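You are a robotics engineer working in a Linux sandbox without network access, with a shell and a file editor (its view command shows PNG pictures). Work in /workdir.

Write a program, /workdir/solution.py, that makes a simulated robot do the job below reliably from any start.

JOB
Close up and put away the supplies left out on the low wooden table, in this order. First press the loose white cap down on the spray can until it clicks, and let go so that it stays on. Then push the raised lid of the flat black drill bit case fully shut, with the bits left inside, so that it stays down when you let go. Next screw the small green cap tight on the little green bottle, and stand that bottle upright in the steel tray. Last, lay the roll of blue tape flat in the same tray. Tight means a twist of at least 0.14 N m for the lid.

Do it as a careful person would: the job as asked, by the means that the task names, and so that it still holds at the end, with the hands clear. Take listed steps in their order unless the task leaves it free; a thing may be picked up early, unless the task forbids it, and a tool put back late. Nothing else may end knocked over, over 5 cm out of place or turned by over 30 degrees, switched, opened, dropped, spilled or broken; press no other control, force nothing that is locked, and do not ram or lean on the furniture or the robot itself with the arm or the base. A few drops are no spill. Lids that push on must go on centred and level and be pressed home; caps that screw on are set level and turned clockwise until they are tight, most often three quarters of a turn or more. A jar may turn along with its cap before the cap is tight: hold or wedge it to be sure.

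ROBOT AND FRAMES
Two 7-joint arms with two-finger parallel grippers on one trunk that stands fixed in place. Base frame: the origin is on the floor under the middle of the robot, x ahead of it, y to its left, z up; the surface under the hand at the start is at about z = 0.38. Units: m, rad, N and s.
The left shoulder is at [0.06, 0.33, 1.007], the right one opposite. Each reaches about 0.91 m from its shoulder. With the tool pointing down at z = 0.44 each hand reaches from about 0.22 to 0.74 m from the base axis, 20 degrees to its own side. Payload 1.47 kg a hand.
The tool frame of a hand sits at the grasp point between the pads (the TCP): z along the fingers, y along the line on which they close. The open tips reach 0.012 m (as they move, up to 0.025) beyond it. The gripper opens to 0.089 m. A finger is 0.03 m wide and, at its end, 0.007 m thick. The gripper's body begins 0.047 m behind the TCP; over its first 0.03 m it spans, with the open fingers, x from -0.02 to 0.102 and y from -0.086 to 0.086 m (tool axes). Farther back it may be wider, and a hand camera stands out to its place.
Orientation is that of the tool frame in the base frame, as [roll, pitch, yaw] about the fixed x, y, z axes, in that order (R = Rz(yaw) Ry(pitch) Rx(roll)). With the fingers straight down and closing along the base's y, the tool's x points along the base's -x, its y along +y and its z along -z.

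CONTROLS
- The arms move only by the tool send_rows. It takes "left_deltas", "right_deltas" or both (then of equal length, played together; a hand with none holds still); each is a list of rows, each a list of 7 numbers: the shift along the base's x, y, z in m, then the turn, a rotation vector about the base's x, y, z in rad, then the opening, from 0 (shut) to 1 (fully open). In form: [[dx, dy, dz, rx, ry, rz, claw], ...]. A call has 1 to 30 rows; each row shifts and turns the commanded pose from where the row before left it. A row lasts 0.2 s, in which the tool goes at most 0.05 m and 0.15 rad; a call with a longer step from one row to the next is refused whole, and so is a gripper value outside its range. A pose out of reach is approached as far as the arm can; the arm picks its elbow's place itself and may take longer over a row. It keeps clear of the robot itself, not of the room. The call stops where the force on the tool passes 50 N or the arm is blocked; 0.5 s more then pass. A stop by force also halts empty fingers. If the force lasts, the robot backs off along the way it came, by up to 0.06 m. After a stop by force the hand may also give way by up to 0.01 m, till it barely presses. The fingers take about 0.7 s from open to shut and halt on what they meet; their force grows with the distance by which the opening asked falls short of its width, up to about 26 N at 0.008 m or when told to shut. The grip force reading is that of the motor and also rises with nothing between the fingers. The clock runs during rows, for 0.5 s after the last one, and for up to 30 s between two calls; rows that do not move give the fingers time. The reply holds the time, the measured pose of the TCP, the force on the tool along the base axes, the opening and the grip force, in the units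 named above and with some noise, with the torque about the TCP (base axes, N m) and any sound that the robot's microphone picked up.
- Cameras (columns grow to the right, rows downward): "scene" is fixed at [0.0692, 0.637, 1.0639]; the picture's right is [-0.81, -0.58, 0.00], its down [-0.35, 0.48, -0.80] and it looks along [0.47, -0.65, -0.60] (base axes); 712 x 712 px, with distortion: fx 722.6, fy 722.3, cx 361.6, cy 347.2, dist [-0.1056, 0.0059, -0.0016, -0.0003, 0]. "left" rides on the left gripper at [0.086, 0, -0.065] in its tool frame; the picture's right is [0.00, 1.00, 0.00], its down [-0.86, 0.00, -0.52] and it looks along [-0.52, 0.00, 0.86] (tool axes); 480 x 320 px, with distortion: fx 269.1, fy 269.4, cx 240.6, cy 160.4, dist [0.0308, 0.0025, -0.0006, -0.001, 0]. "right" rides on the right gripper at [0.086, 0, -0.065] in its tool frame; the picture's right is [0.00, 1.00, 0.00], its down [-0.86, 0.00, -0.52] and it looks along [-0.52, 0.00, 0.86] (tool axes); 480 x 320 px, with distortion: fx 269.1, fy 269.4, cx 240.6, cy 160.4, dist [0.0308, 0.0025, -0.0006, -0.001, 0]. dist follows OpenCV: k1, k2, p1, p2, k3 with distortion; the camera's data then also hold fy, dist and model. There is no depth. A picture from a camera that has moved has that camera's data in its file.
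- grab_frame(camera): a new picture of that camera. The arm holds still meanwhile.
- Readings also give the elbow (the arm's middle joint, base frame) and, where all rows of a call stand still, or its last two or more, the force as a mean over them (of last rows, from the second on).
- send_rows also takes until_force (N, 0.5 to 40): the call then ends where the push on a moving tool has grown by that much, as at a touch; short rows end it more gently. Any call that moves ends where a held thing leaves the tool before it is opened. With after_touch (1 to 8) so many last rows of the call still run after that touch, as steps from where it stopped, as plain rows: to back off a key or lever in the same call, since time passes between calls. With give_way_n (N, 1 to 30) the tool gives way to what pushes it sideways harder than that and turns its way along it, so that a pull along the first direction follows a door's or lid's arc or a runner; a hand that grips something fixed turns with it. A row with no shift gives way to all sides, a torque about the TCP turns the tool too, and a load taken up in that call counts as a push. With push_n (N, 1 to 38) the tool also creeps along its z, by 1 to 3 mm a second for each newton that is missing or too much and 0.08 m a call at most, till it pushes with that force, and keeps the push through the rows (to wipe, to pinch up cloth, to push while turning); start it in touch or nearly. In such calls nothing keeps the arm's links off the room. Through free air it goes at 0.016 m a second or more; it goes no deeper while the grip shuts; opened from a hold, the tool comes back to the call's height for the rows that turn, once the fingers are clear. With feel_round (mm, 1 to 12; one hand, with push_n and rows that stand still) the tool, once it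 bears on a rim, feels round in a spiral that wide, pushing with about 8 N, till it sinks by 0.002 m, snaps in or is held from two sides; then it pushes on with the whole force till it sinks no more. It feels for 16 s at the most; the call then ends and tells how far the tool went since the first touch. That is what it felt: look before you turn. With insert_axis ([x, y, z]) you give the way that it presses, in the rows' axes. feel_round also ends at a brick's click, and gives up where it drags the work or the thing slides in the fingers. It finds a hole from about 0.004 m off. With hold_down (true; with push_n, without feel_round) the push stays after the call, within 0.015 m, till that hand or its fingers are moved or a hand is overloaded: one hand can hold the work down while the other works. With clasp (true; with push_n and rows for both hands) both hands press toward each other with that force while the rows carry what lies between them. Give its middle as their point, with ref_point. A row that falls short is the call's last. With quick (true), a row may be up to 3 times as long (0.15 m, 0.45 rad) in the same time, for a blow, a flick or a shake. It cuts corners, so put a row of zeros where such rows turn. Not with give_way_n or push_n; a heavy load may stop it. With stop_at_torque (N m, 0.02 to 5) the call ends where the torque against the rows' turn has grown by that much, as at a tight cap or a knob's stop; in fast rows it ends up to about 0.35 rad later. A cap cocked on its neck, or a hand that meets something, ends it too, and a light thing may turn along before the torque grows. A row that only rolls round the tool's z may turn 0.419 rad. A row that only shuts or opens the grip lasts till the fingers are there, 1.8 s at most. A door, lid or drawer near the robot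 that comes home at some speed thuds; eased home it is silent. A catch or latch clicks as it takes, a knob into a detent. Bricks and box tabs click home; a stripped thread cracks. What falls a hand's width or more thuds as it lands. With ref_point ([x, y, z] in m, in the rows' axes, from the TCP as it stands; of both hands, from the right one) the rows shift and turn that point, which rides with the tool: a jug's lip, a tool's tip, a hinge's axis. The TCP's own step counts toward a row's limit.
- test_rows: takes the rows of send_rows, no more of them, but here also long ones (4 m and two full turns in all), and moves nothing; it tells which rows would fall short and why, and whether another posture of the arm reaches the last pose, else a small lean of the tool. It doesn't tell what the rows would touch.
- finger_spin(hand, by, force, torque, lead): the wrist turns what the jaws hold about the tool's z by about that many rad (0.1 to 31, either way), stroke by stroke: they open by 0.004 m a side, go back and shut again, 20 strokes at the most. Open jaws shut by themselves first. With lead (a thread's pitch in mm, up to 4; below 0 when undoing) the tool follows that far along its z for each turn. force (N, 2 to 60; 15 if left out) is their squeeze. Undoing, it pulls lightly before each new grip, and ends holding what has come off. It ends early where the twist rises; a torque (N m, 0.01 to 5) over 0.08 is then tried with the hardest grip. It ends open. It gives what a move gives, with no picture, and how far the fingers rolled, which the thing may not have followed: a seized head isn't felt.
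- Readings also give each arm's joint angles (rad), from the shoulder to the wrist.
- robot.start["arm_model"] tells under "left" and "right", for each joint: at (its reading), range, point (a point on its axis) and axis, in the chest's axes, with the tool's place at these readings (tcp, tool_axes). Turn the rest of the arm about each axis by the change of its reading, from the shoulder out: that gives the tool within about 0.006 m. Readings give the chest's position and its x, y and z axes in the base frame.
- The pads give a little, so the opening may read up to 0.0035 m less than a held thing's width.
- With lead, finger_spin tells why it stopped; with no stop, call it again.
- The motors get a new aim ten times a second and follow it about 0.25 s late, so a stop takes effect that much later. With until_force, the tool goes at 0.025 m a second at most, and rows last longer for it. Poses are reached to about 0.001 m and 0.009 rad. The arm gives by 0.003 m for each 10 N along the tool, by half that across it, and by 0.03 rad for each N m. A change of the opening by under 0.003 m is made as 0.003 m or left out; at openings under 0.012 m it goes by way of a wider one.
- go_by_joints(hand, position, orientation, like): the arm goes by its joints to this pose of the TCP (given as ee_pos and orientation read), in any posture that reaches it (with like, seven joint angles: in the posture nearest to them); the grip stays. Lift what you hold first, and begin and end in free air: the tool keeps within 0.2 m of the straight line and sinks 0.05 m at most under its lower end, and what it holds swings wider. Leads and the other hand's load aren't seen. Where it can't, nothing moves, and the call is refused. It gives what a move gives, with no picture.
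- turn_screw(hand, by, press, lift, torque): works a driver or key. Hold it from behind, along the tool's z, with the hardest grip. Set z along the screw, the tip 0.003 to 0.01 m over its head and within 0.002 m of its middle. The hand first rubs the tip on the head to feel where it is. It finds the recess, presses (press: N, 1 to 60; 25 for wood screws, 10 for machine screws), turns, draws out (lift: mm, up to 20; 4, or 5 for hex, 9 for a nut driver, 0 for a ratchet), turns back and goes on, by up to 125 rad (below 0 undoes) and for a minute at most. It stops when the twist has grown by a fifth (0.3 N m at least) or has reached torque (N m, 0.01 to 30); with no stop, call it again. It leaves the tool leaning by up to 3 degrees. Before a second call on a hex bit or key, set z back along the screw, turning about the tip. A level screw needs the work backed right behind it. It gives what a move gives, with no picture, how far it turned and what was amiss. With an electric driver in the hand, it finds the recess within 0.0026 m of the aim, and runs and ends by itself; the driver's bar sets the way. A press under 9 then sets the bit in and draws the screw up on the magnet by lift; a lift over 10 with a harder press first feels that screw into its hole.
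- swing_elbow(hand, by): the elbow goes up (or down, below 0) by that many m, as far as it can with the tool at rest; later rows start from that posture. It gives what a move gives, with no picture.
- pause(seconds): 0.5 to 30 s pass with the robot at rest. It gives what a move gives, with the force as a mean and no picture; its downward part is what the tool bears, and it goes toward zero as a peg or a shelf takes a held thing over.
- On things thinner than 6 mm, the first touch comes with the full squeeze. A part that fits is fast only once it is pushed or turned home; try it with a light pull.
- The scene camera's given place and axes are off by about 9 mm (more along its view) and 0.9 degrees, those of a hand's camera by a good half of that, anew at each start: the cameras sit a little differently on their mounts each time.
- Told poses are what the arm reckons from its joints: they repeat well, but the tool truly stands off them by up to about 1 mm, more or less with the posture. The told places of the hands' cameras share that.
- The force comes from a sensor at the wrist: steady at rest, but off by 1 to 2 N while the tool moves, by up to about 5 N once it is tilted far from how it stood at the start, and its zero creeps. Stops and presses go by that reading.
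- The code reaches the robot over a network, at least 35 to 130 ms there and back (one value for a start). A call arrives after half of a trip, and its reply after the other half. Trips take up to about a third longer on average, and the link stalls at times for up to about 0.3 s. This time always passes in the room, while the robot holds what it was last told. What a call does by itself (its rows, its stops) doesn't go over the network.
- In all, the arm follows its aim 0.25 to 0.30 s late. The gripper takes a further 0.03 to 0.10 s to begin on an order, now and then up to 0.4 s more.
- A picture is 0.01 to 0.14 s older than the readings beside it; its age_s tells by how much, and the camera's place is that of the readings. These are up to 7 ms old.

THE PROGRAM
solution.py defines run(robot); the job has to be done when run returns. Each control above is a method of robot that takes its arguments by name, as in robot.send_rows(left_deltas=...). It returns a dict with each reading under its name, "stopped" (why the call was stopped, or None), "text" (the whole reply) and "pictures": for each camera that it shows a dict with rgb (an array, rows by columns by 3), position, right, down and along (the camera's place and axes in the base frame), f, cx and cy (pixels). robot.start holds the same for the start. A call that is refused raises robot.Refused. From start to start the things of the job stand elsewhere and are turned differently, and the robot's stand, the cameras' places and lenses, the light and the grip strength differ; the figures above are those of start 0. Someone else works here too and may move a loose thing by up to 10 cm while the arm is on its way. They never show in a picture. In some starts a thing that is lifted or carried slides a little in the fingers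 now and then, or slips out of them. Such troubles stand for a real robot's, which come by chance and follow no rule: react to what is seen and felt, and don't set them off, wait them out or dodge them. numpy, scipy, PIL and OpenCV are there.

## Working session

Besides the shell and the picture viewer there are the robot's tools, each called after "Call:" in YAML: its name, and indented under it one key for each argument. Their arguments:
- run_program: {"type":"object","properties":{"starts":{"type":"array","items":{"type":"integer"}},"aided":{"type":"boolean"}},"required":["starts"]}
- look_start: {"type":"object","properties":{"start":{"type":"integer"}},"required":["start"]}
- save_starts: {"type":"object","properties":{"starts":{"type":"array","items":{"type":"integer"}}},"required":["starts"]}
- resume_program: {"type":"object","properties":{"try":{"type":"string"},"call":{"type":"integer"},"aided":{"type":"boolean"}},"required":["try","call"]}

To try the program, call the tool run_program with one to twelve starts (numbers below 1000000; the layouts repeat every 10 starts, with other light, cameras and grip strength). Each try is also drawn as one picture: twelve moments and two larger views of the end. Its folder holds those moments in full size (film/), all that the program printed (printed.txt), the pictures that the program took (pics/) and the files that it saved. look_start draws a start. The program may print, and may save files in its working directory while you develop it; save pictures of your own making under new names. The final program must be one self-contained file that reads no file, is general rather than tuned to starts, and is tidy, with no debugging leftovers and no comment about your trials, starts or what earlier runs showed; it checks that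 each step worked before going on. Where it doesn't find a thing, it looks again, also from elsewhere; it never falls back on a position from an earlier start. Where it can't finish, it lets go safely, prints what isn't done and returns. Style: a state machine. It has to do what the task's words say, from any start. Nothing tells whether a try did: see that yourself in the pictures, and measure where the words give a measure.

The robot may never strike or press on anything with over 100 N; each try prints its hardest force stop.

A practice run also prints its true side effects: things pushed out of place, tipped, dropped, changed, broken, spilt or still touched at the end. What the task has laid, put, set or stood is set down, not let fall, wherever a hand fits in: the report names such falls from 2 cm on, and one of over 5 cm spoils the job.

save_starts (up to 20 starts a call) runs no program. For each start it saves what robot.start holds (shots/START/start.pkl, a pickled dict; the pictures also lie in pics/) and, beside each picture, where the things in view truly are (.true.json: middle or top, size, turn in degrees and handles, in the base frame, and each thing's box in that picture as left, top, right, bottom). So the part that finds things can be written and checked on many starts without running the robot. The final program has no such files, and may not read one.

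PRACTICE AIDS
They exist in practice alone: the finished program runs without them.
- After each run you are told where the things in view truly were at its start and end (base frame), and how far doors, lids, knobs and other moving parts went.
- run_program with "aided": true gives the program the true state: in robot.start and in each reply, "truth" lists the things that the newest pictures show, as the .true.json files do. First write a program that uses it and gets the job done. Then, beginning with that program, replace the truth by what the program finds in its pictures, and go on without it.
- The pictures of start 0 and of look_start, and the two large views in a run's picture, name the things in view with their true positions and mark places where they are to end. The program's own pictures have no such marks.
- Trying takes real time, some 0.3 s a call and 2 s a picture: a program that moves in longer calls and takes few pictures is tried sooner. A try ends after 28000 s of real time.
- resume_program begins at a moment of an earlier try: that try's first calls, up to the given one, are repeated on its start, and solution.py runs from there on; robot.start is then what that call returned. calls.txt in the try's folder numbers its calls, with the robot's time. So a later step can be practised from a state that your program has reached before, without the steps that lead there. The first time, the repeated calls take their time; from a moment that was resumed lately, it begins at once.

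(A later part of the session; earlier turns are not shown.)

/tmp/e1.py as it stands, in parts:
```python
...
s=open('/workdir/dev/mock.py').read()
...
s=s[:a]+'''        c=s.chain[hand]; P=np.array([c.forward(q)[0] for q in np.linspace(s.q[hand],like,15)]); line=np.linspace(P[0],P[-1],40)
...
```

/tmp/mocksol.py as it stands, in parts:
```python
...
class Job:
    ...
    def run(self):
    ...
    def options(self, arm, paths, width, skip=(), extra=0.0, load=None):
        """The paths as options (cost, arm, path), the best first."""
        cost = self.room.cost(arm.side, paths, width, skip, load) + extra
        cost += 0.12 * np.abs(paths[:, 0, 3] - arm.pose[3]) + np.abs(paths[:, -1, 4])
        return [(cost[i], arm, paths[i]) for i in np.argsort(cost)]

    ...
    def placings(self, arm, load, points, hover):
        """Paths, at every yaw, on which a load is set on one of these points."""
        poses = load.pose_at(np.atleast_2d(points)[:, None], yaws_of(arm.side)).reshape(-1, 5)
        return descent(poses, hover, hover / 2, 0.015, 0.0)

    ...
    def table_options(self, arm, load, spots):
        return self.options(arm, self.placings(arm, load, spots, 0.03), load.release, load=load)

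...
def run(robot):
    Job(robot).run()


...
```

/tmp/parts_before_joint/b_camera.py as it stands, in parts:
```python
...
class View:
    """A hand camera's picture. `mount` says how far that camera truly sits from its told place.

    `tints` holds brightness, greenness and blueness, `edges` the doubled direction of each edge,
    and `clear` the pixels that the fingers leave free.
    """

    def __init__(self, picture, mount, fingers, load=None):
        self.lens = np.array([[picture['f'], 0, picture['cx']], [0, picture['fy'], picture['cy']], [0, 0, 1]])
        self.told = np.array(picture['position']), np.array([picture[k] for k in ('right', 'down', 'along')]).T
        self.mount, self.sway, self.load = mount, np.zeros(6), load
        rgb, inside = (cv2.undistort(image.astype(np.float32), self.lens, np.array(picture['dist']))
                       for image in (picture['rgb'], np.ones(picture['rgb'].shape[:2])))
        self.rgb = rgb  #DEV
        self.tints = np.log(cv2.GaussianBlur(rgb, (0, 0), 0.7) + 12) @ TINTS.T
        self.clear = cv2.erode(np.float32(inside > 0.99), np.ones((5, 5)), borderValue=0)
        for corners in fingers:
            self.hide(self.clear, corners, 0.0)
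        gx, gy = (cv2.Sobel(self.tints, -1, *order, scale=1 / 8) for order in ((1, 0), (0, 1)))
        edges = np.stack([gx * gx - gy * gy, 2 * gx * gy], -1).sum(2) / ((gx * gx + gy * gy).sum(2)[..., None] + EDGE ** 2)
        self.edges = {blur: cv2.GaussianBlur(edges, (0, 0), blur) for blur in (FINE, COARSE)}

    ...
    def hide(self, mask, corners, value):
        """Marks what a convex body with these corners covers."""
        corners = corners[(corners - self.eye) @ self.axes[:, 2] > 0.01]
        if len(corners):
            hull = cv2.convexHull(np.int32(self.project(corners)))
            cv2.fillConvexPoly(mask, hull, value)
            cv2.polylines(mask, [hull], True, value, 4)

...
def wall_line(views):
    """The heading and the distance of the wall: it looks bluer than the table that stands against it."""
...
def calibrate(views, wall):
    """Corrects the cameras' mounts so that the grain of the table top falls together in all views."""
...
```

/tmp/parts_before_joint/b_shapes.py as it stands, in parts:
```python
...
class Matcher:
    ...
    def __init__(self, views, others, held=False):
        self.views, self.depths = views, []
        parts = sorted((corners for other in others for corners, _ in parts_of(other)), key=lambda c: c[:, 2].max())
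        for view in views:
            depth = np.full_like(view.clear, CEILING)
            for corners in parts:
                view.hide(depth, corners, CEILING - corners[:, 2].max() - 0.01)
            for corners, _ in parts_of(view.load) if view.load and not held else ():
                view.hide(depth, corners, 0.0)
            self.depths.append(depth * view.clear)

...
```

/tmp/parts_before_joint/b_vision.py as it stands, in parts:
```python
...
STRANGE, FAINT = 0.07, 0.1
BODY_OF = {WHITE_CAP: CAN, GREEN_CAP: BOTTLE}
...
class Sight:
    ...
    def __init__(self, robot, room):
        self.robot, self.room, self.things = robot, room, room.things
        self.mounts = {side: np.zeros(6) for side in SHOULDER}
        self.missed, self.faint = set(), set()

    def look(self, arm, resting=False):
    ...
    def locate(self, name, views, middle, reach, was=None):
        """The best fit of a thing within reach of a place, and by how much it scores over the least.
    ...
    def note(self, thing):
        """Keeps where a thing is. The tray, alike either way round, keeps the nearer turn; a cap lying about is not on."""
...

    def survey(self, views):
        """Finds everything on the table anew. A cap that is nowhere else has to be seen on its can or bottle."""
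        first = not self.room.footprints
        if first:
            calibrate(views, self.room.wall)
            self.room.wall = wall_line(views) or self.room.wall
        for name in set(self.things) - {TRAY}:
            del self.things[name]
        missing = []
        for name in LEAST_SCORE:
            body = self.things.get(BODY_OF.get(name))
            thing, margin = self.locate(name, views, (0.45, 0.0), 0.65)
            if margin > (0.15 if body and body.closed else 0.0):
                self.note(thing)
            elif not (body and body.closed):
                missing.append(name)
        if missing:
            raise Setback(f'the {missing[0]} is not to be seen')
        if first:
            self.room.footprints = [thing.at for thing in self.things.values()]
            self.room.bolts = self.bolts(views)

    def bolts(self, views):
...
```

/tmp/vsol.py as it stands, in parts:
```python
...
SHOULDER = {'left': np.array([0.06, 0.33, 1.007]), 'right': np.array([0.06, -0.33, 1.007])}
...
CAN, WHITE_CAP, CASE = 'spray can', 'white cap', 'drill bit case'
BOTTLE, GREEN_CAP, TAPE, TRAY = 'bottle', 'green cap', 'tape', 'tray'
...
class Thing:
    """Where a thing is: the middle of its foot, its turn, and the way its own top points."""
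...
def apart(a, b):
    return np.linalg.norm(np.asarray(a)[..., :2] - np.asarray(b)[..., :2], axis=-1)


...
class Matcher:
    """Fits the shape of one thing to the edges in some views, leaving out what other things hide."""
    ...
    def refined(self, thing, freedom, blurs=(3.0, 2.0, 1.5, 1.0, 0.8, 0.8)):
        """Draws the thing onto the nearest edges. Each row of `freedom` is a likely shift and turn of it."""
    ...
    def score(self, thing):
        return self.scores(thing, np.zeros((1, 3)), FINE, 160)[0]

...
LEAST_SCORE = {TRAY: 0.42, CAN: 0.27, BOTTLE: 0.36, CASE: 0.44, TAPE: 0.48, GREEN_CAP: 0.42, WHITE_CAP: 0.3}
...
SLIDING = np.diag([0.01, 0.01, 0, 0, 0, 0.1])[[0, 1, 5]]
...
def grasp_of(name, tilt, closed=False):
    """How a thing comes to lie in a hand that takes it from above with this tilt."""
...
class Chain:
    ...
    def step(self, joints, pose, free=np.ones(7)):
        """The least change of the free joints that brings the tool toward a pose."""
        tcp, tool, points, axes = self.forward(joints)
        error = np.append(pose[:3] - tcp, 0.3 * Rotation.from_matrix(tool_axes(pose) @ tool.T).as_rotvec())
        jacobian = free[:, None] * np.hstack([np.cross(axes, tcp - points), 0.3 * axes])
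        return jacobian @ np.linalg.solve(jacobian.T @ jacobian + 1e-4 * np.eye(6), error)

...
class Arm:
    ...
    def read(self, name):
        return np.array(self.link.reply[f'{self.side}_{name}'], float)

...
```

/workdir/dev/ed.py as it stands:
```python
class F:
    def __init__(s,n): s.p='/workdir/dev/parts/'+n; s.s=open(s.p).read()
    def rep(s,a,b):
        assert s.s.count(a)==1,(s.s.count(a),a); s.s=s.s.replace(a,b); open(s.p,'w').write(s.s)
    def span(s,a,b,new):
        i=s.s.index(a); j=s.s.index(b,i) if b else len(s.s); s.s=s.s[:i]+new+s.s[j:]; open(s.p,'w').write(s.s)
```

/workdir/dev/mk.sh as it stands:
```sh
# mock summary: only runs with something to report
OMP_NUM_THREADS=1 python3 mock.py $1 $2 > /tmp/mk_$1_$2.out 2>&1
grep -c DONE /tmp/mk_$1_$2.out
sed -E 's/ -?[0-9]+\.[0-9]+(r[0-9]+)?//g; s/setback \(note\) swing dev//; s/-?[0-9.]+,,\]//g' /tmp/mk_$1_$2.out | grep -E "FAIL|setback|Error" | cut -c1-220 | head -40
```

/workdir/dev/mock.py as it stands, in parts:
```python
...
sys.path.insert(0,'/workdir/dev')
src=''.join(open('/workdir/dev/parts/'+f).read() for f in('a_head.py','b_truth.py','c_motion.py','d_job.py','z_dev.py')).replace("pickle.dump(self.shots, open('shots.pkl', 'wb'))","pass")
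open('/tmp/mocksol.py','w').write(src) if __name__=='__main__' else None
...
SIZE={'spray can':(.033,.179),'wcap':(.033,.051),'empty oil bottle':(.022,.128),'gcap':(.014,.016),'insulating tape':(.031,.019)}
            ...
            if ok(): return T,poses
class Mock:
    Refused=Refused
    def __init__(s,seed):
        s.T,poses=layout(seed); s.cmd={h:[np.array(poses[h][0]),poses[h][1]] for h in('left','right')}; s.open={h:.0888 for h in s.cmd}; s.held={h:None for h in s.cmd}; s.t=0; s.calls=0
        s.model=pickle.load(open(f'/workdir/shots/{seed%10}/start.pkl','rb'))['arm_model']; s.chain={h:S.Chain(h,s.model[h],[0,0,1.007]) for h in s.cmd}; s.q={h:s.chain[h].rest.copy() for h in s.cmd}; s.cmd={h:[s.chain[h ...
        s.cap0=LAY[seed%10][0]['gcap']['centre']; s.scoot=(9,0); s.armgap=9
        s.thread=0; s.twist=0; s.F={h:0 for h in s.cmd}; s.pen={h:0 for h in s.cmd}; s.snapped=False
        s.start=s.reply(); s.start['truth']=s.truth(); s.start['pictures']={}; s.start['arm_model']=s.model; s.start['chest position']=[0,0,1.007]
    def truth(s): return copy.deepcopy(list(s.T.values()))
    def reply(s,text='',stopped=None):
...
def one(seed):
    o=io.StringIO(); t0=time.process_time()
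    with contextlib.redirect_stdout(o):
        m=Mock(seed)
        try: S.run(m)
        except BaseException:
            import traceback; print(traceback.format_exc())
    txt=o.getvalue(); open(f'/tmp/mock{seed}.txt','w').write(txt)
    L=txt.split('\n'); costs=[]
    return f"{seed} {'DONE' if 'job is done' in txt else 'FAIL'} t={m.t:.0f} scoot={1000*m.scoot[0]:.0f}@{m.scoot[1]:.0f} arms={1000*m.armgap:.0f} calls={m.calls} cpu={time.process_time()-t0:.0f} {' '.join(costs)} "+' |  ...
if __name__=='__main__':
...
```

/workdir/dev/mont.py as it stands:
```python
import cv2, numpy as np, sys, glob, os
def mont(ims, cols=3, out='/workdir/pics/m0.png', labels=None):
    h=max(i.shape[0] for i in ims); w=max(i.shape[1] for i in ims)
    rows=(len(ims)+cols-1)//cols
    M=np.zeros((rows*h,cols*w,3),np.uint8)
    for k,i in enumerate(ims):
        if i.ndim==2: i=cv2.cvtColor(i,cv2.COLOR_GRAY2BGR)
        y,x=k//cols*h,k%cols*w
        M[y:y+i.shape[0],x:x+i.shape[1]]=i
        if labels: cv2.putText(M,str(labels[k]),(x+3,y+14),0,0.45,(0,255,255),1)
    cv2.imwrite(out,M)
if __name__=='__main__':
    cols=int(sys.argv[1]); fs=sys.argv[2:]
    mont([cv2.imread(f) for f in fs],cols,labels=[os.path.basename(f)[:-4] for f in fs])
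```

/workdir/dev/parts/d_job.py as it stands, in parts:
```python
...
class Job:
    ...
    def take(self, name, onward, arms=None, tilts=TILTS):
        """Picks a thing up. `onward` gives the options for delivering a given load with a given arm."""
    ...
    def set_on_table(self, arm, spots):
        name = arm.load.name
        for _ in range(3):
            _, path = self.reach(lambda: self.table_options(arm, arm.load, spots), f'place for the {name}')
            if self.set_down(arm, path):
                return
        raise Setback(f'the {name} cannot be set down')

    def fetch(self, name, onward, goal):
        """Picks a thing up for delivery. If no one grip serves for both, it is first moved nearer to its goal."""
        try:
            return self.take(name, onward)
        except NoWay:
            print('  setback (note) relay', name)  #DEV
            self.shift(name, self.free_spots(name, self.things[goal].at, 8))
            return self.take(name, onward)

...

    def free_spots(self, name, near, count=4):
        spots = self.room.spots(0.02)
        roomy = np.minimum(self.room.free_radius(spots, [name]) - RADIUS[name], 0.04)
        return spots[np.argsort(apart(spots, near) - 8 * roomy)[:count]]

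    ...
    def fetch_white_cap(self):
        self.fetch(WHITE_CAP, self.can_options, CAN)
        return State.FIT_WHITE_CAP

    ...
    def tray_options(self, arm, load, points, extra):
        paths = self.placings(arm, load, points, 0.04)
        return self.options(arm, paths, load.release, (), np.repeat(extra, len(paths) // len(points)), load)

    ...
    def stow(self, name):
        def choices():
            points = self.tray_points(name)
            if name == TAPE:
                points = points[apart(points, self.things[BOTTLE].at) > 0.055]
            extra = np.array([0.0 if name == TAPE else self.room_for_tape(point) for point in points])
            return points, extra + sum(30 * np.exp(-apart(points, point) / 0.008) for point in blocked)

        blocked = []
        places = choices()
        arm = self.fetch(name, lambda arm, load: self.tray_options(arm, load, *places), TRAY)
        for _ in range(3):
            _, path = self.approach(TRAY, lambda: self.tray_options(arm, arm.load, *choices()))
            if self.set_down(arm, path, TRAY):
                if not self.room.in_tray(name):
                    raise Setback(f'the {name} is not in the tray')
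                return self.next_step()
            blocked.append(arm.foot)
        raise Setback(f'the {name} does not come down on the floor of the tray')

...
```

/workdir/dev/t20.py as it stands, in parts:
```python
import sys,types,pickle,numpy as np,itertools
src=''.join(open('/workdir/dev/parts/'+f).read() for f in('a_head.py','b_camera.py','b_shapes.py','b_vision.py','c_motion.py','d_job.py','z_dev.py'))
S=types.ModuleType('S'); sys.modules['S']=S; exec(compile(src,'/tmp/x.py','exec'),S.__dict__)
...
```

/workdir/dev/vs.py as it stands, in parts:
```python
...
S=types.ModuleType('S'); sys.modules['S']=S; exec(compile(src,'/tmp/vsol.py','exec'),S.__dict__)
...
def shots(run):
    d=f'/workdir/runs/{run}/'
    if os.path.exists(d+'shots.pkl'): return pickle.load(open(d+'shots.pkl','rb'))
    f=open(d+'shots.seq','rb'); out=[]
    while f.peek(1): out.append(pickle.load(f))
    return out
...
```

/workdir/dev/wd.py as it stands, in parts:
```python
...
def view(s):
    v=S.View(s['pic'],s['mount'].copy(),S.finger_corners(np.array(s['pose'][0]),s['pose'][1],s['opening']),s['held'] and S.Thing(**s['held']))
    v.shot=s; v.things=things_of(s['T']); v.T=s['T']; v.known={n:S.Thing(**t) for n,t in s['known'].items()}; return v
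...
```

```bash
cd /workdir/dev; cat wd.py; cat > v26.py <<'E'
from vs import *
sh=shots('043_start134')
for k in (59,61,64):
    im=sh[k]['pic']['rgb']; m=im.min(-1)
    print(k, im.reshape(-1,3).max(0), [int((m>t).sum()) for t in (225,235,240,245,248,250,252,254)])
import glob
for d in sorted(glob.glob('/workdir/runs/04[123]_start*')):
    sh=shots(os.path.basename(d))
    for cam in ('left','right'):
        ims=np.array([s['pic']['rgb'] for s in sh if s['cam']==cam]); 
        print(os.path.basename(d)[4:],cam[0],np.percentile(ims.reshape(-1,3),99.5,axis=0),'%.3f'%(ims.min(-1)>245).mean(),end='  ')
    print()
E
python3 v26.py 2>&1 | head -40
```

```text
from vs import *
def seqs(prefix=('025','026','027','036'),name=None):
    """per run: list of views with truth things"""
    out=[]
    for run in sorted(os.path.basename(d) for p in prefix for d in glob.glob(f'/workdir/runs/{p}_start*')):
        sh=shots(run); C={}; seq=[]
        for k,s in enumerate(sh):
            C.update(named(s['truth'] or []))
            if name not in s['known'] and s['load']!=name:
                if seq: break
                continue
            if s['pose'][0][2]>.7 and not s['load']: continue
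            seq.append(dict(s,k=k,T=dict(C),run=run))
        out.append(seq)
    return out
def view(s):
    v=S.View(s['pic'],s['mount'].copy(),S.finger_corners(np.array(s['pose'][0]),s['pose'][1],s['opening']),s['held'] and S.Thing(**s['held']))
    v.shot=s; v.things=things_of(s['T']); v.T=s['T']; v.known={n:S.Thing(**t) for n,t in s['known'].items()}; return v
def white():
    if not os.path.exists('/tmp/white2.pkl'): pickle.dump(seqs(name=S.WHITE_CAP),open('/tmp/white2.pkl','wb'))
    return pickle.load(open('/tmp/white2.pkl','rb'))
59 [255 255 255] [34984, 23267, 17011, 11121, 7504, 5818, 4345, 1928]
61 [255 255 249] [7663, 2851, 2476, 1047, 2, 0, 0, 0]
64 [255 255 255] [11102, 7989, 6475, 5144, 4259, 3500, 2488, 1008]
start105 l [253. 253. 251.] 0.005  start105 r [254. 252. 253.] 0.006  
start108 l [255. 255. 254.] 0.015  start108 r [255. 255. 255.] 0.020  
start109 l [255. 255. 255.] 0.028  start109 r [255. 255. 255.] 0.026  
start110 l [238. 242. 239.] 0.001  start110 r [255. 255. 254.] 0.011  
start112 l [255. 255. 255.] 0.046  start112 r [253. 253. 254.] 0.007  
start179 l [251. 242. 233.] 0.000  start179 r [255. 255. 255.] 0.026  
start113 l [255. 255. 255.] 0.022  start113 r [255. 255. 242.] 0.003  
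start114 l [249. 254. 254.] 0.005  start114 r [255. 255. 255.] 0.084  
start115 l [254. 254. 246.] 0.004  start115 r [254. 253. 249.] 0.002  
start116 l [255. 255. 255.] 0.023  start116 r [255. 255. 254.] 0.013  
start117 l [255. 255. 255.] 0.021  start117 r [251. 255. 255.] 0.008  
start118 l [254. 255. 255.] 0.009  start118 r [255. 255. 253.] 0.009  
start119 l [255. 255. 255.] 0.035  start119 r [255. 255. 255.] 0.026  
start120 l [255. 255. 255.] 0.024  start120 r [255. 255. 255.] 0.046  
start121 l [246. 255. 255.] 0.004  start121 r [237. 242. 252.] 0.001  
start122 l [255. 255. 255.] 0.070  start122 r [255. 255. 246.] 0.005  
start123 l [255. 255. 255.] 0.011  start123 r [255. 255. 253.] 0.007  
start124 l [254. 255. 255.] 0.008  start124 r [255. 255. 255.] 0.019  
start130 l [254. 254. 252.] 0.008  start130 r [255. 255. 255.] 0.017  
start131 l [255. 255. 255.] 0.036  start131 r [254. 255. 255.] 0.015  
start132 l [254. 254. 253.] 0.003  start132 r [255. 255. 255.] 0.024  
start133 l [255. 255. 255.] 0.038  start133 r [255. 255. 255.] 0.018  
start134 l [255. 255. 248.] 0.006  start134 r [255. 255. 255.] 0.026  
start135 l [239. 243. 245.] 0.001  start135 r [249. 254. 255.] 0.006  
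start136 l [252. 253. 248.] 0.006  start136 r [255. 255. 252.] 0.009  
start137 l [251. 255. 254.] 0.009  start137 r [255. 255. 255.] 0.076  
```

```bash
cd /workdir/dev; cat > v27.py <<'E'
"""survey scores of true things / phantoms with a glare mask"""
from wd import *
from multiprocessing import Pool
S.report=lambda *a:None
RUNS=sorted(os.path.basename(d) for p in('039','041','042','043') for d in glob.glob(f'/workdir/runs/{p}_start*') if 'job is done' in open(d+'/log.txt').read() or d.endswith('134'))
NM=[S.TRAY,S.CAN,S.BOTTLE,S.CASE,S.TAPE,S.GREEN_CAP,S.WHITE_CAP]
def one(run):
    sh=shots(run); k=next(i for i,s in enumerate(sh) if len(s['known'])>5)
    for s in sh: s['T']={}
    mount={s['cam']:s['mount'] for s in sh[k:]}
    if run.endswith('134'): sh=sh[:66]
    out=np.full((2,4,7),np.nan)
    for j,(ss,known) in enumerate(((sh[k-8:k],sh[k]['known']),(sh[-8:],sh[-8]['known']))):
        V=[view(dict(s,mount=mount[s['cam']])) for s in ss]; T={n:S.Thing(**t) for n,t in known.items()}
        clear=[v.clear.copy() for v in V]
        for a,th in enumerate((999,240,232,222)):
            for v,c in zip(V,clear): v.clear=c*(1-cv2.erode(np.float32(v.rgb.min(-1)>th),np.ones((5,5))))
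            for b,n in enumerate(NM):
                if n in T:
                    M=S.Matcher(V,[t for m,t in T.items() if m not in(n,S.TRAY)]); out[j,a,b]=M.score(M.refined(T[n],S.SLIDING[:2]))
    return out
with Pool(2) as p: R=np.array(p.map(one,RUNS))
np.set_printoptions(precision=2)
print(len(RUNS),NM,[S.LEAST_SCORE[n]+S.STRANGE for n in NM])
for j in (0,1):
    for a in range(4): print(j,a,'min',np.nanmin(R[:,j,a],0),'p10',np.nanpercentile(R[:,j,a],10,axis=0),'mean',np.nanmean(R[:,j,a],0))
E
OMP_NUM_THREADS=1 python3 v27.py 2>&1 | grep -v -i warn | head -30
```

```text
  for a in range(4): print(j,a,'min',np.nanmin(R[:,j,a],0),'p10',np.nanpercentile(R[:,j,a],10,axis=0),'mean',np.nanmean(R[:,j,a],0))
  return fnb._ureduce(a,
  for a in range(4): print(j,a,'min',np.nanmin(R[:,j,a],0),'p10',np.nanpercentile(R[:,j,a],10,axis=0),'mean',np.nanmean(R[:,j,a],0))
36 ['tray', 'spray can', 'bottle', 'drill bit case', 'tape', 'green cap', 'white cap'] [0.49, 0.34, 0.43, 0.51, 0.55, 0.49, 0.37]
0 0 min [ 0.56  0.58  0.66  0.73  0.82  0.74 -0.11] p10 [0.59 0.61 0.68 0.74 0.84 0.77 0.03] mean [0.61 0.64 0.72 0.76 0.86 0.79 0.54]
0 1 min [ 0.56  0.58  0.66  0.73  0.82  0.74 -0.13] p10 [0.59 0.61 0.68 0.74 0.84 0.77 0.04] mean [0.61 0.64 0.72 0.76 0.86 0.79 0.54]
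0 2 min [ 0.56  0.58  0.66  0.73  0.82  0.74 -0.13] p10 [0.59 0.61 0.68 0.74 0.84 0.77 0.04] mean [0.61 0.64 0.72 0.76 0.86 0.79 0.54]
0 3 min [ 0.56  0.58  0.66  0.73  0.82  0.74 -0.13] p10 [0.59 0.61 0.68 0.74 0.84 0.77 0.04] mean [0.61 0.64 0.72 0.76 0.86 0.79 0.55]
1 0 min [0.59 0.58 0.5  0.68 0.53  nan  nan] p10 [0.6  0.6  0.54 0.76 0.66  nan  nan] mean [0.64 0.65 0.6  0.78 0.73  nan  nan]
1 1 min [0.59 0.58 0.5  0.68 0.59  nan  nan] p10 [0.6  0.6  0.54 0.76 0.67  nan  nan] mean [0.64 0.65 0.6  0.78 0.74  nan  nan]
1 2 min [0.59 0.58 0.5  0.68 0.6   nan  nan] p10 [0.6  0.6  0.54 0.76 0.68  nan  nan] mean [0.64 0.65 0.6  0.78 0.74  nan  nan]
1 3 min [0.59 0.58 0.5  0.68 0.61  nan  nan] p10 [0.6  0.6  0.54 0.76 0.69  nan  nan] mean [0.64 0.66 0.6  0.78 0.75  nan  nan]
```

```bash
cd /workdir/dev; python3 - <<'E'
from ed import F
f=F('b_camera.py')
f.rep("""    `tints` holds brightness, greenness and blueness, `edges` the doubled direction of each edge,
    and `clear` the pixels that the fingers leave free.""","""    `tints` holds brightness, greenness and blueness, `edges` the doubled direction of each edge,
    `clear` the pixels that the fingers leave free, and `burnt` those where glare leaves nothing to see.""")
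f.rep("""        for corners in fingers:
            self.hide(self.clear, corners, 0.0)
""","""        self.burnt = cv2.erode(np.float32(rgb.min(-1) > 232), np.ones((5, 5)))
        for corners in fingers:
            self.hide(self.clear, corners, 0.0)
""")
f=F('b_shapes.py')
f.rep("self.depths.append(depth * view.clear)","self.depths.append(depth * view.clear * (1 - view.burnt))")
f=F('b_vision.py')
f.rep("""        self.missed, self.faint = set(), set()
""","""        self.missed, self.faint, self.suspects = set(), set(), {}
""")
f.span("    def survey(self, views):","        if missing:\n",'''    def survey(self, views):
        """Finds everything on the table anew. A cap that is nowhere else has to be seen on its can or bottle.

        A faint likeness will do for a thing that was known, or was suspected in other views, at the same place.
        """
        first = not self.room.footprints
        if first:
            calibrate(views, self.room.wall)
            self.room.wall = wall_line(views) or self.room.wall
        before, self.suspects, missing = {**self.suspects, **self.things}, {}, []
        for name in set(self.things) - {TRAY}:
            del self.things[name]
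        for name in LEAST_SCORE:
            capped = name in BODY_OF and getattr(self.things.get(BODY_OF[name]), 'closed', False)
            thing, margin = self.locate(name, views, (0.45, 0.0), 0.65)
            again = thing and name in before and apart(thing.at, before[name].at) < 0.005
            if margin > (0.15 if capped else -STRANGE - FAINT if again else 0.0):
                self.note(thing)
            elif not capped:
                missing.append(name)
                self.suspects.update({name: thing} if thing else {})
''')
E
cat > t26.py <<'E'
import sys,io,numpy as np
import mock; S=mock.S
seed=int(sys.argv[1])
orig=S.Job.shift
def sh(self,name,spots):
    try: return orig(self,name,spots)
    except S.Setback:
        sys.stdout=sys.__stdout__
        print(name,spots,{n:t.at.round(3) for n,t in self.things.items()},self.room.wall,self.room.parking)
        for arm in self.arms:
            for tilt in S.TILTS:
                load=S.grasp_of(name,tilt,self.things[name].closed)
                paths=self.placings(arm,load,self.things[name].at,0.07)
                print(arm.side,tilt,'deliver %.1f'%self.table_options(arm,load,spots)[0][0],'grasp %.1f'%self.options(arm,paths,load.width+.024,[name])[0][0])
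        raise SystemExit
S.Job.shift=sh
sys.stdout=io.StringIO()
S.run(mock.Mock(seed))
E
python3 t26.py 123 2>&1 | head -30
```

```text
bottle [ 0.4208 -0.1381  0.38  ] {'spray can': array([ 0.502, -0.07 ,  0.38 ]), 'drill bit case': array([0.51 , 0.109, 0.38 ]), 'bottle': array([0.638, 0.175, 0.38 ]), 'green cap': array([0.569, 0.35 , 0.38 ]), 'tape': array([0.394, 0.186, 0.38 ]), 'tray': array([0.37 , 0.066, 0.38 ])} (-0.579, np.float64(0.5766406399865288)) {'left': array([0.39  , 0.2888, 0.78  , 0.4258, 0.    ]), 'right': array([ 0.39  , -0.212 ,  0.78  , -0.2066,  0.    ])}
left 0.0 deliver inf grasp 0.2
left 0.15 deliver inf grasp 0.3
left 0.3 deliver inf grasp 0.5
left 0.45 deliver inf grasp 0.6
left 0.6 deliver inf grasp 0.8
right 0.0 deliver 0.4 grasp inf
right 0.15 deliver 0.4 grasp inf
right 0.3 deliver 0.5 grasp inf
right 0.45 deliver 0.7 grasp inf
right 0.6 deliver 0.9 grasp inf
```

```bash
cd /workdir/dev; python3 - <<'E'
from ed import F
f=F('d_job.py')
f.span("    def fetch(self, name, onward, goal):","    def free_spots(",'''    def fetch(self, name, onward):
        """Picks a thing up for delivery. If no one grip serves for both, it is first moved to where either arm gets at it."""
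        try:
            return self.take(name, onward)
        except NoWay:
            print('  setback (note) relay', name)  #DEV
            spots, upright = self.free_spots(name, [0.45, 0.0], 40), grasp_of(name, 0.0, self.things[name].closed)
            spots = spots[np.argsort([max(self.table_options(arm, upright, spot)[0][0] for arm in self.arms) for spot in spots])[:6]]
            self.set_on_table(self.take(name, lambda arm, load: self.table_options(arm, load, spots)), spots)
            return self.take(name, onward)

    def shift(self, name, spots):
        """Moves a thing to one of these places on the table."""
        self.set_on_table(self.fetch(name, lambda arm, load: self.table_options(arm, load, spots)), spots)

''')
f.rep("self.fetch(WHITE_CAP, self.can_options, CAN)","self.fetch(WHITE_CAP, self.can_options)")
f.rep("self.tray_options(arm, load, *places), TRAY)","self.tray_options(arm, load, *places))")
E
cat mk1.sh; sh mk1.sh 123 27 60 64 2>&1 | cut -c1-250 | head
```

```text
# mock on listed seeds
OMP_NUM_THREADS=1 python3 - "$@" <<'PY' 2>&1 | sed -E 's/ -?[0-9]+\.[0-9]+(r[0-9]+)?//g; s/setback \(note\) swing dev//; s/-?[0-9.]+,,\]//g' | cut -c1-260
import sys,subprocess
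subprocess.run('python3 mock.py 0 0',shell=True)
import mock
from multiprocessing import Pool
with Pool(2) as p:
    for r in p.imap(mock.one,[int(x) for x in sys.argv[1:]]): print(r,flush=True)
PY
123 DONE t=345 scoot=187@156 arms=25 calls=212 cpu=24  setback (note) unwind bottle | setback (note) relay bottle
27 DONE t=349 scoot=157@159 arms=68 calls=209 cpu=18  setback (note) unwind tape | setback (note) relay tape
60 DONE t=295 scoot=96@106 arms=38 calls=173 cpu=22  setback (note) unwind tape
64 DONE t=307 scoot=138@142 arms=36 calls=194 cpu=30  setback (note) unwind tape
```

```bash
cd /workdir/dev; cat parts/b_truth.py; python3 - <<'E' 2>&1 | head -60
import pickle,glob,numpy as np,json
for d in sorted(glob.glob('/workdir/shots/*'),key=lambda d:(int(d.split('/')[-1])%10,int(d.split('/')[-1]))):
    s=pickle.load(open(d+'/start.pkl','rb')); print(d.split('/')[-1],np.round(s['left_ee_pos'],2),np.round(s['right_ee_pos'],2),round(s['left_orientation'][2],1),round(s['right_orientation'][2],1))
E
```

```text
import pickle
class Sight:
    """truth stand-in"""
    NAMES = {'spray can': CAN, 'empty oil bottle': BOTTLE, 'insulating tape': TAPE, 'parts tray': TRAY, 'drill bit case': CASE}
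    def __init__(self, robot, room):
        self.robot, self.room, self.T, self.shots = robot, room, {}, []
        for c, p in robot.start['pictures'].items(): self.shots.append(dict(cam=c, pic=p, truth=robot.start['truth'], tag='start', pose=None if c=='scene' else (np.array(robot.start[c+'_ee_pos']), Rotation.from_euler('xyz', robot.start[c+'_orientation']).as_matrix()), opening=robot.start.get(c+'_opening')))
        self.note(robot.start['truth']); self.first = True; self.faint = set(); self.rng = np.random.default_rng(1)
    def note(self, truth):
        seen = {}
        for t in truth:
            n = t['name']
            n = (WHITE_CAP if t['size'][0] > 0.05 else GREEN_CAP) if n == 'lid' else self.NAMES.get(n, n)
            if n in RADIUS and n in self.T and (apart(t['centre'], self.T[n]['centre']) > 0.004 or abs(t['tilt'] - self.T[n]['tilt']) > 1): print('    truth', n, t['centre'], 'tilt', t['tilt'])
            self.T[n] = seen[n] = t
        return seen
    def look(self, arm, resting=False):
        r = self.robot.grab_frame(camera=arm.side)
        self.shots.append(dict(cam=arm.side, pic=r['pictures'][arm.side], truth=r['truth'], pose=(arm.pose[:3], arm.axes), opening=float(arm.read('opening')), load=arm.load and arm.load.name, tag=''))
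        pickle.dump(self.shots, open('shots.pkl', 'wb'))
        view = self.note(r['truth'])
        if arm.load: self.inspect_load(arm, view)
        return view
    def confirm(self, name, view, within=0.006):
        was = self.room.things[name]
        return self.find(name, [view]) and apart(was.at, self.room.things[name].at) < 0.006
    def find(self, name, views, anywhere=False, expected=False):
        if not any(name in v for v in views): print('    unseen', name); return False
        self.put(name); return True
    def put(self, name):
        t = self.T[name]; th = Thing(name, np.array([*t['centre'][:2], max(t['foot_top_z'][0], TABLE)]))
        if name == TRAY:
            th.yaw = np.radians(t['yaw']); self.room.bolts = np.array([[[-0.048, 0.042, .012], [-0.024, 0.042, .012]], [[-0.004, 0.042, .012], [0.024, 0.042, .012]]])
        if name == CASE:
            th.yaw = np.radians(t['yaw'] + 90); th.lid = np.radians(self.T['drill bit case lid']['now']); th.closed = th.lid < 0.03
        for a, b in ((CAN, WHITE_CAP), (BOTTLE, GREEN_CAP)):
            on = apart(self.T[a]['centre'], self.T[b]['centre']) < 0.012 and abs(self.T[b]['foot_top_z'][0] - self.T[a]['foot_top_z'][0] - CAP_SEAT[a]) < 0.006
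            if name == a: th.closed = on
            if name == b and on: self.room.things.pop(name, None); return
        if t.get('tilt', 0) > 8: print('    FALLEN', name, t); raise SystemExit
        th.at[:2] += self.rng.normal(0, 0.0007, 2); th.yaw += self.rng.normal(0, 0.008)
        self.room.things[name] = th
    def survey(self, views):
        for n in (CAN, WHITE_CAP, CASE, BOTTLE, GREEN_CAP, TAPE, TRAY): self.put(n)
        if self.first:
            self.first = False
            self.room.footprints = [t.at for t in self.room.things.values()]
    def find_wall(self, views):
        if self.first:
            A = -0.579; self.room.wall = (A, 0.614 + (np.array(self.T['drill bit case lid']['pivot'][:2]) - [0.538, 0.06]) @ heading(A)[:2] - 0.01)
    def inspect_load(self, arm, view):
        t = view.get(arm.load.name)
        if t:
            foot = (np.array(t['centre']) - UP * t['size'][2] / 2 - arm.pose[:3]) @ arm.axes
            print('    in hand', arm.load.name, 'change', foot - arm.load.foot, 'tilt', t['tilt'])
            if np.abs(foot - arm.load.foot).max() > 0.0015: arm.load.foot = foot
0 [0.59 0.29 0.8 ] [ 0.34 -0.2   0.78] 3.1 3.1
10 [0.59 0.24 0.79] [ 0.4  -0.23  0.76] 3.1 -3.1
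200 [0.49 0.23 0.72] [ 0.43 -0.16  0.76] 3.1 -3.1
1 [0.55 0.21 0.75] [ 0.52 -0.21  0.7 ] 3.1 -3.1
11 [0.64 0.18 0.78] [ 0.46 -0.2   0.78] -3.1 3.1
201 [0.61 0.26 0.8 ] [ 0.43 -0.17  0.7 ] -3.1 -3.1
2 [0.51 0.25 0.76] [ 0.5  -0.21  0.73] -3.1 -3.1
12 [0.41 0.21 0.69] [ 0.57 -0.17  0.7 ] -3.1 -3.1
202 [0.53 0.22 0.74] [ 0.49 -0.16  0.74] 3.1 3.1
3 [0.42 0.19 0.76] [ 0.49 -0.16  0.72] -3.1 -3.1
13 [0.46 0.22 0.74] [ 0.49 -0.17  0.76] -3.1 -3.1
203 [0.39 0.25 0.69] [ 0.48 -0.19  0.7 ] -3.1 -3.1
4 [0.47 0.24 0.78] [ 0.43 -0.17  0.71] 3.1 -3.1
14 [0.33 0.2  0.79] [ 0.44 -0.15  0.78] -3.1 -3.1
204 [0.51 0.3  0.73] [ 0.5  -0.2   0.71] 3.1 3.1
5 [0.37 0.27 0.72] [ 0.44 -0.13  0.72] -3.1 -3.1
15 [0.52 0.33 0.77] [ 0.52 -0.18  0.7 ] -3.1 -3.1
205 [0.48 0.32 0.71] [ 0.52 -0.18  0.71] 3.1 -3.1
6 [0.6  0.24 0.8 ] [ 0.43 -0.17  0.75] 3.1 3.1
16 [0.59 0.24 0.8 ] [ 0.41 -0.21  0.76] 3.1 3.1
206 [0.55 0.28 0.75] [ 0.48 -0.2   0.71] -3.1 3.1
7 [0.53 0.27 0.73] [ 0.45 -0.09  0.7 ] -3.1 3.1
17 [0.51 0.39 0.76] [ 0.5  -0.1   0.72] 3.1 3.1
207 [0.41 0.22 0.73] [ 0.46 -0.08  0.74] 3.1 3.1
8 [0.46 0.03 0.8 ] [ 0.39 -0.43  0.76] -3.1 3.1
18 [0.6  0.04 0.8 ] [ 0.46 -0.48  0.74] 3.1 -3.1
208 [0.55 0.   0.74] [ 0.43 -0.35  0.74] 3.1 -3.1
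9 [0.61 0.19 0.77] [ 0.48 -0.23  0.76] 3.1 3.1
19 [0.43 0.16 0.72] [ 0.54 -0.22  0.77] 3.1 -3.1
109 [0.61 0.2  0.77] [ 0.27 -0.53  0.8 ] 3.1 3.1
119 [0.41 0.21 0.73] [ 0.5  -0.18  0.73] 3.1 3.1
129 [0.48 0.22 0.72] [ 0.45 -0.22  0.71] 3.1 -3.1
139 [0.43 0.16 0.72] [ 0.49 -0.27  0.7 ] 3.1 3.1
149 [0.55 0.19 0.73] [ 0.45 -0.21  0.72] -3.1 3.1
159 [0.49 0.15 0.75] [ 0.55 -0.22  0.75] 3.1 -3.1
169 [0.5  0.21 0.78] [ 0.46 -0.23  0.7 ] -3.1 3.1
179 [0.44 0.14 0.73] [ 0.27 -0.53  0.79] 3.1 -3.1
189 [0.44 0.14 0.74] [ 0.41 -0.21  0.73] -3.1 3.1
199 [0.62 0.2  0.8 ] [ 0.42 -0.2   0.7 ] -3.1 3.1
209 [0.63 0.2  0.76] [ 0.41 -0.22  0.73] 3.1 3.1
```

```bash
cd /workdir/dev; python3 - <<'E'
s=open('mock.py').read()
s=s.replace("class Mock:\n","""def restand(T,seed):
    rng=np.random.default_rng(seed+77); c=np.array(T['drill bit case']['centre'][:2])
    for _ in range(999):
        new=np.array([rng.choice([.46,.51,.56,.61]),rng.choice(np.arange(-.29,.27,.05))]); d=new-c
        P=np.array([T[k]['centre'][:2] for k in list(SIZE)+['parts tray','drill bit case']])+d
        if .57<.604+(new-[.51,.06])@n and P[:,0].min()>.25 and np.minimum(*(np.linalg.norm(P-[.06,y],axis=1) for y in(.33,-.33))).max()<.71: break
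    else: d=np.zeros(2)
    for v in T.values():
        for k in('centre','pivot'):
            if v.get(k): v[k]=[*(np.array(v[k][:2])+d),v[k][2]]
    wall=.604+(c+d-[.51,.06])@n; st={}
    for h,lo,hi in(('left',[-.18,.13],[.13,.28]),('right',[-.17,-.29],[.04,-.17])):
        while True:
            p=c+d+rng.uniform(lo,hi)
            if wall-p@n>.07 and np.linalg.norm(p-S.SHOULDER[h][:2])<.7: break
        st[h]=np.array([*p,rng.uniform(.69,.8)])
    return d,st
class Mock:
""")
s=s.replace("""        s.thread=0; s.twist=0;""","""        s.d=np.zeros(2)
        if seed>=1000:
            s.d,st=restand(s.T,seed); s.cap0=np.array(s.cap0[:2])+s.d
            for h,c in s.chain.items():
                for p in np.linspace(s.cmd[h][0],st[h],40).tolist()+[st[h]]*5: s.q[h]=s.q[h]+c.step(s.q[h],np.array([*p,0,0]))
                s.cmd[h][0]=st[h]
        s.thread=0; s.twist=0;""")
s=s.replace("""return f"{seed} {'DONE'""","""return f"{seed} case={(100*np.array(m.T['drill bit case']['centre'][:2])).round().astype(int).tolist()} {'DONE'""")
open('mock.py','w').write(s)
E
nohup sh mk.sh 1000 1100 > /tmp/mk_sum.txt 2>&1 &
sleep 560; cut -c1-170 /tmp/mk_1000_1100.out | head -60
```

```text
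1000 case=[51, 1] DONE t=314 scoot=139@162 arms=35 calls=191 cpu=12  LIMIT setback right [ 1.1073  0.2084 -0.7275  2.5666  0.3305  0.4393 -3.0662]
1001 case=[51, -4] DONE t=310 scoot=112@126 arms=45 calls=184 cpu=9  
1002 case=[51, -14] DONE t=304 scoot=69@179 arms=50 calls=179 cpu=12  
1003 case=[51, -9] DONE t=308 scoot=80@181 arms=61 calls=187 cpu=12  
1004 case=[51, -24] DONE t=304 scoot=32@119 arms=42 calls=186 cpu=13  LIMIT setback right [-0.6287  0.2837  0.4186  2.456  -0.2699  0.4395 -3.1653] | LIMIT setback right 
1005 case=[56, 11] DONE t=307 scoot=158@122 arms=43 calls=182 cpu=11  
1006 case=[51, 11] DONE t=311 scoot=148@159 arms=64 calls=187 cpu=12  
1007 case=[51, -29] FAIL t=450 scoot=33@102 arms=9000 calls=225 cpu=47  LIMIT setback right [-0.7732  0.2025  0.2651  2.6374 -0.1708  0.3131 -3.5893] | LIMIT setback righ
1008 case=[51, -4] DONE t=305 scoot=101@158 arms=63 calls=192 cpu=9  LIMIT setback right [ 0.4195  0.0137 -0.2401  2.716   0.0091  0.4122  3.2967] | LIMIT setback right [
1009 case=[51, -24] DONE t=301 scoot=32@117 arms=39 calls=189 cpu=12  LIMIT setback right [-1.094   0.3114  0.8488  2.567  -0.5839  0.4295 -3.0617] | LIMIT setback right 
1010 case=[51, -4] DONE t=306 scoot=146@124 arms=36 calls=186 cpu=38  LIMIT setback right [ 0.9978  0.2794 -0.6822  2.5315  0.4349  0.4265 -3.2171] | LIMIT setback right 
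1011 case=[56, -19] DONE t=331 scoot=50@100 arms=37 calls=204 cpu=11  LIMIT setback right [-0.8892  0.3832  0.5839  2.4519 -0.5318  0.4179 -3.0589] | LIMIT setback right 
1012 case=[56, 1] DONE t=302 scoot=94@153 arms=61 calls=186 cpu=9  
1013 case=[51, 11] DONE t=314 scoot=159@123 arms=68 calls=184 cpu=12  
1014 case=[56, -29] FAIL t=574 scoot=64@189 arms=9000 calls=309 cpu=31  LIMIT setback right [-0.635   0.4265  0.3858  2.1585 -0.2775  0.603  -3.2303] | LIMIT setback righ
1015 case=[61, -29] FAIL t=581 scoot=64@192 arms=9000 calls=320 cpu=26  LIMIT setback right [-0.7163  0.4318  0.3149  2.0382 -0.202   0.7008 -3.4673] | LIMIT setback righ
1016 case=[51, -9] DONE t=303 scoot=69@178 arms=59 calls=187 cpu=10  
1017 case=[51, -19] FAIL t=412 scoot=124@151 arms=9000 calls=198 cpu=198  LIMIT setback right [-0.5517  0.1896  0.3551  2.6862 -0.2339  0.2848 -3.1867] | LIMIT setback ri
1018 case=[51, -29] DONE t=322 scoot=0@202 arms=44 calls=196 cpu=23  
1019 case=[61, 6] DONE t=307 scoot=142@121 arms=48 calls=191 cpu=10  
```

```bash
cd /workdir/dev; for s in 1007 1014 1015 1017; do echo == $s; grep -n "setback\|^[a-z]" /tmp/mock$s.txt | grep -v LIMIT | head -14 | cut -c1-120 | tr '\n' '|'; echo; done; grep -n -m3 -B2 LIMIT /tmp/mock1000.txt /tmp/mock1008.txt| cut -c1-200; wc -l /tmp/mk_1000_1100.out
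```

```text
== 1007
1:survey|39:fetch white cap|54:fit white cap|72:shut case|89:stage bottle|118:  setback: there is no room to hold the bottle|119:recover|126:survey|160:stage bottle|161:  setback: there is no room to hold the bottle|162:recover|167:survey|203:stage bottle|204:  setback: there is no room to hold the bottle|
== 1014
1:survey|38:fetch white cap|53:fit white cap|71:shut case|88:stage bottle|118:  setback: there is no room to hold the bottle|119:recover|126:survey|158:stage bottle|184:  setback: there is no room to hold the bottle|185:recover|192:survey|225:stage bottle|251:  setback: there is no room to hold the bottle|
== 1015
1:survey|41:fetch white cap|57:fit white cap|75:shut case|92:stage bottle|118:  setback: there is no room to hold the bottle|119:recover|126:survey|160:stage bottle|184:  setback: there is no room to hold the bottle|185:recover|192:survey|226:stage bottle|250:  setback: there is no room to hold the bottle|
== 1017
1:survey|35:fetch white cap|50:fit white cap|68:shut case|85:stage bottle|87:  setback: there is no room to hold the bottle|88:recover|95:survey|127:stage bottle|129:  setback: there is no room to hold the bottle|130:recover|135:survey|168:stage bottle|170:  setback: there is no room to hold the bottle|
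/tmp/mock1000.txt-5-    l 3.5 [0.42, 0.153, 0.76] yaw 0.09 tilt 0.20 F [0, 0, 0] Tz 0 o 0.0888 q [-0.1, 0.3, 0.5, 2.3, -0.1, 0.7, -2.6] 
/tmp/mock1000.txt-6-    l 4.2 [0.42, 0.153, 0.76] yaw 0.09 tilt 0.20 F [0, 0, 0] Tz 0 o 0.0888 q [-0.1, 0.3, 0.5, 2.3, -0.1, 0.7, -2.6] 
/tmp/mock1000.txt:7:  LIMIT setback right [ 1.1073  0.2084 -0.7275  2.5666  0.3305  0.4393 -3.0662]
--
/tmp/mock1008.txt-5-    l 3.3 [0.42, 0.1666, 0.76] yaw 0.12 tilt 0.20 F [0, 0, 0] Tz 0 o 0.0888 q [-0.1, 0.3, 0.5, 2.4, -0.1, 0.7, -2.6] 
/tmp/mock1008.txt-6-    l 4.0 [0.42, 0.1666, 0.76] yaw 0.12 tilt 0.20 F [0, 0, 0] Tz 0 o 0.0888 q [-0.1, 0.3, 0.5, 2.4, -0.1, 0.7, -2.6] 
/tmp/mock1008.txt:7:  LIMIT setback right [ 0.4195  0.0137 -0.2401  2.716   0.0091  0.4122  3.2967]
/tmp/mock1008.txt:8:  LIMIT setback right [ 0.437   0.1189 -0.2325  2.6252  0.071   0.4015  3.2503]
20 /tmp/mk_1000_1100.out
```

```bash
cd /workdir/dev; cat t25.py; cut -c1-100 /tmp/mk_1000_1100.out | tail -n +21; python3 t25.py 1017 1014 1007 8 2>&1 | head
```

```text
import sys,numpy as np,io,contextlib,cv2,itertools,time
import mock; from mock import S
from mont import mont
def setup(seed):
    m=mock.Mock(seed); J=S.Job(m)
    with contextlib.redirect_stdout(io.StringIO()): J.look_round()
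    J.things.pop(S.WHITE_CAP); J.things[S.CAN].closed=True; J.things[S.CASE].lid=0; J.things[S.CASE].closed=True
    return J
def one(seed):
    J=setup(seed); room=J.room; K=700
    px=lambda p:(int(K*(0.45-p[1])),int(K*(0.85-p[0])))
    im=np.full((int(K*.7),int(K*.9),3),255,np.uint8)
    for b in room.blocks()[1:]:
        c=S.grid([-1,1],[-1,1],[0])[[0,1,3,2]]*b.half@S.turned(b.yaw).T+b.middle
        cv2.polylines(im,[np.int32([px(p) for p in c])],True,(0,0,0),1)
    cv2.polylines(im,[np.int32([px(p) for p in cv2.convexHull(np.float32(room.footprints)[:,:2].copy())[:,0]])],True,(255,0,255),1)
    spots=S.grid(np.arange(.26,.76,.025),np.arange(-.42,.42,.025),[S.TABLE]); d=room.wall[1]-spots@S.heading(room.wall[0])
    spots=spots[(d>.04)&(d<.41)&(room.free_radius(spots,[S.BOTTLE])>.037)]
    for spot in spots:
        rows=S.grid(np.arange(-0.9,-0.25,0.15),(0.87,0.96)); yaw=S.bearing('right',spot)+rows[:,0]; tilt=rows[:,1]; sp=np.tile(spot,(len(rows),1))
        a=room.cost('right',S.hold_path(sp,yaw,tilt),S.FULL,[S.BOTTLE]); b=room.cost('left',S.screw_path(sp,yaw),0.04,[S.BOTTLE,S.GREEN_CAP,'right'])
        col=(200,200,200); r=2
        if np.isfinite(a).any(): col=(255,150,0); r=3
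        ok=np.flatnonzero(np.isfinite(a+b))
        if len(ok):
            col=(0,0,255); r=4; n=sum(J.hold_posture(spot,S.hold_path(spot,yaw[i],tilt[i]),0.22) is not None for i in ok)
            if n: col=(0,170,0); r=3+min(n,5)
            elif any(J.hold_posture(spot,S.hold_path(spot,yaw[i],tilt[i]),0.1) is not None for i in ok): col=(0,220,220)
        cv2.circle(im,px(spot),r,col,-1)
    return im
if __name__=='__main__':
    from multiprocessing import Pool
    seeds=[int(x) for x in sys.argv[1:]]
    with Pool(2) as p: mont(p.map(one,seeds),3,labels=[str(s) for s in seeds])
```

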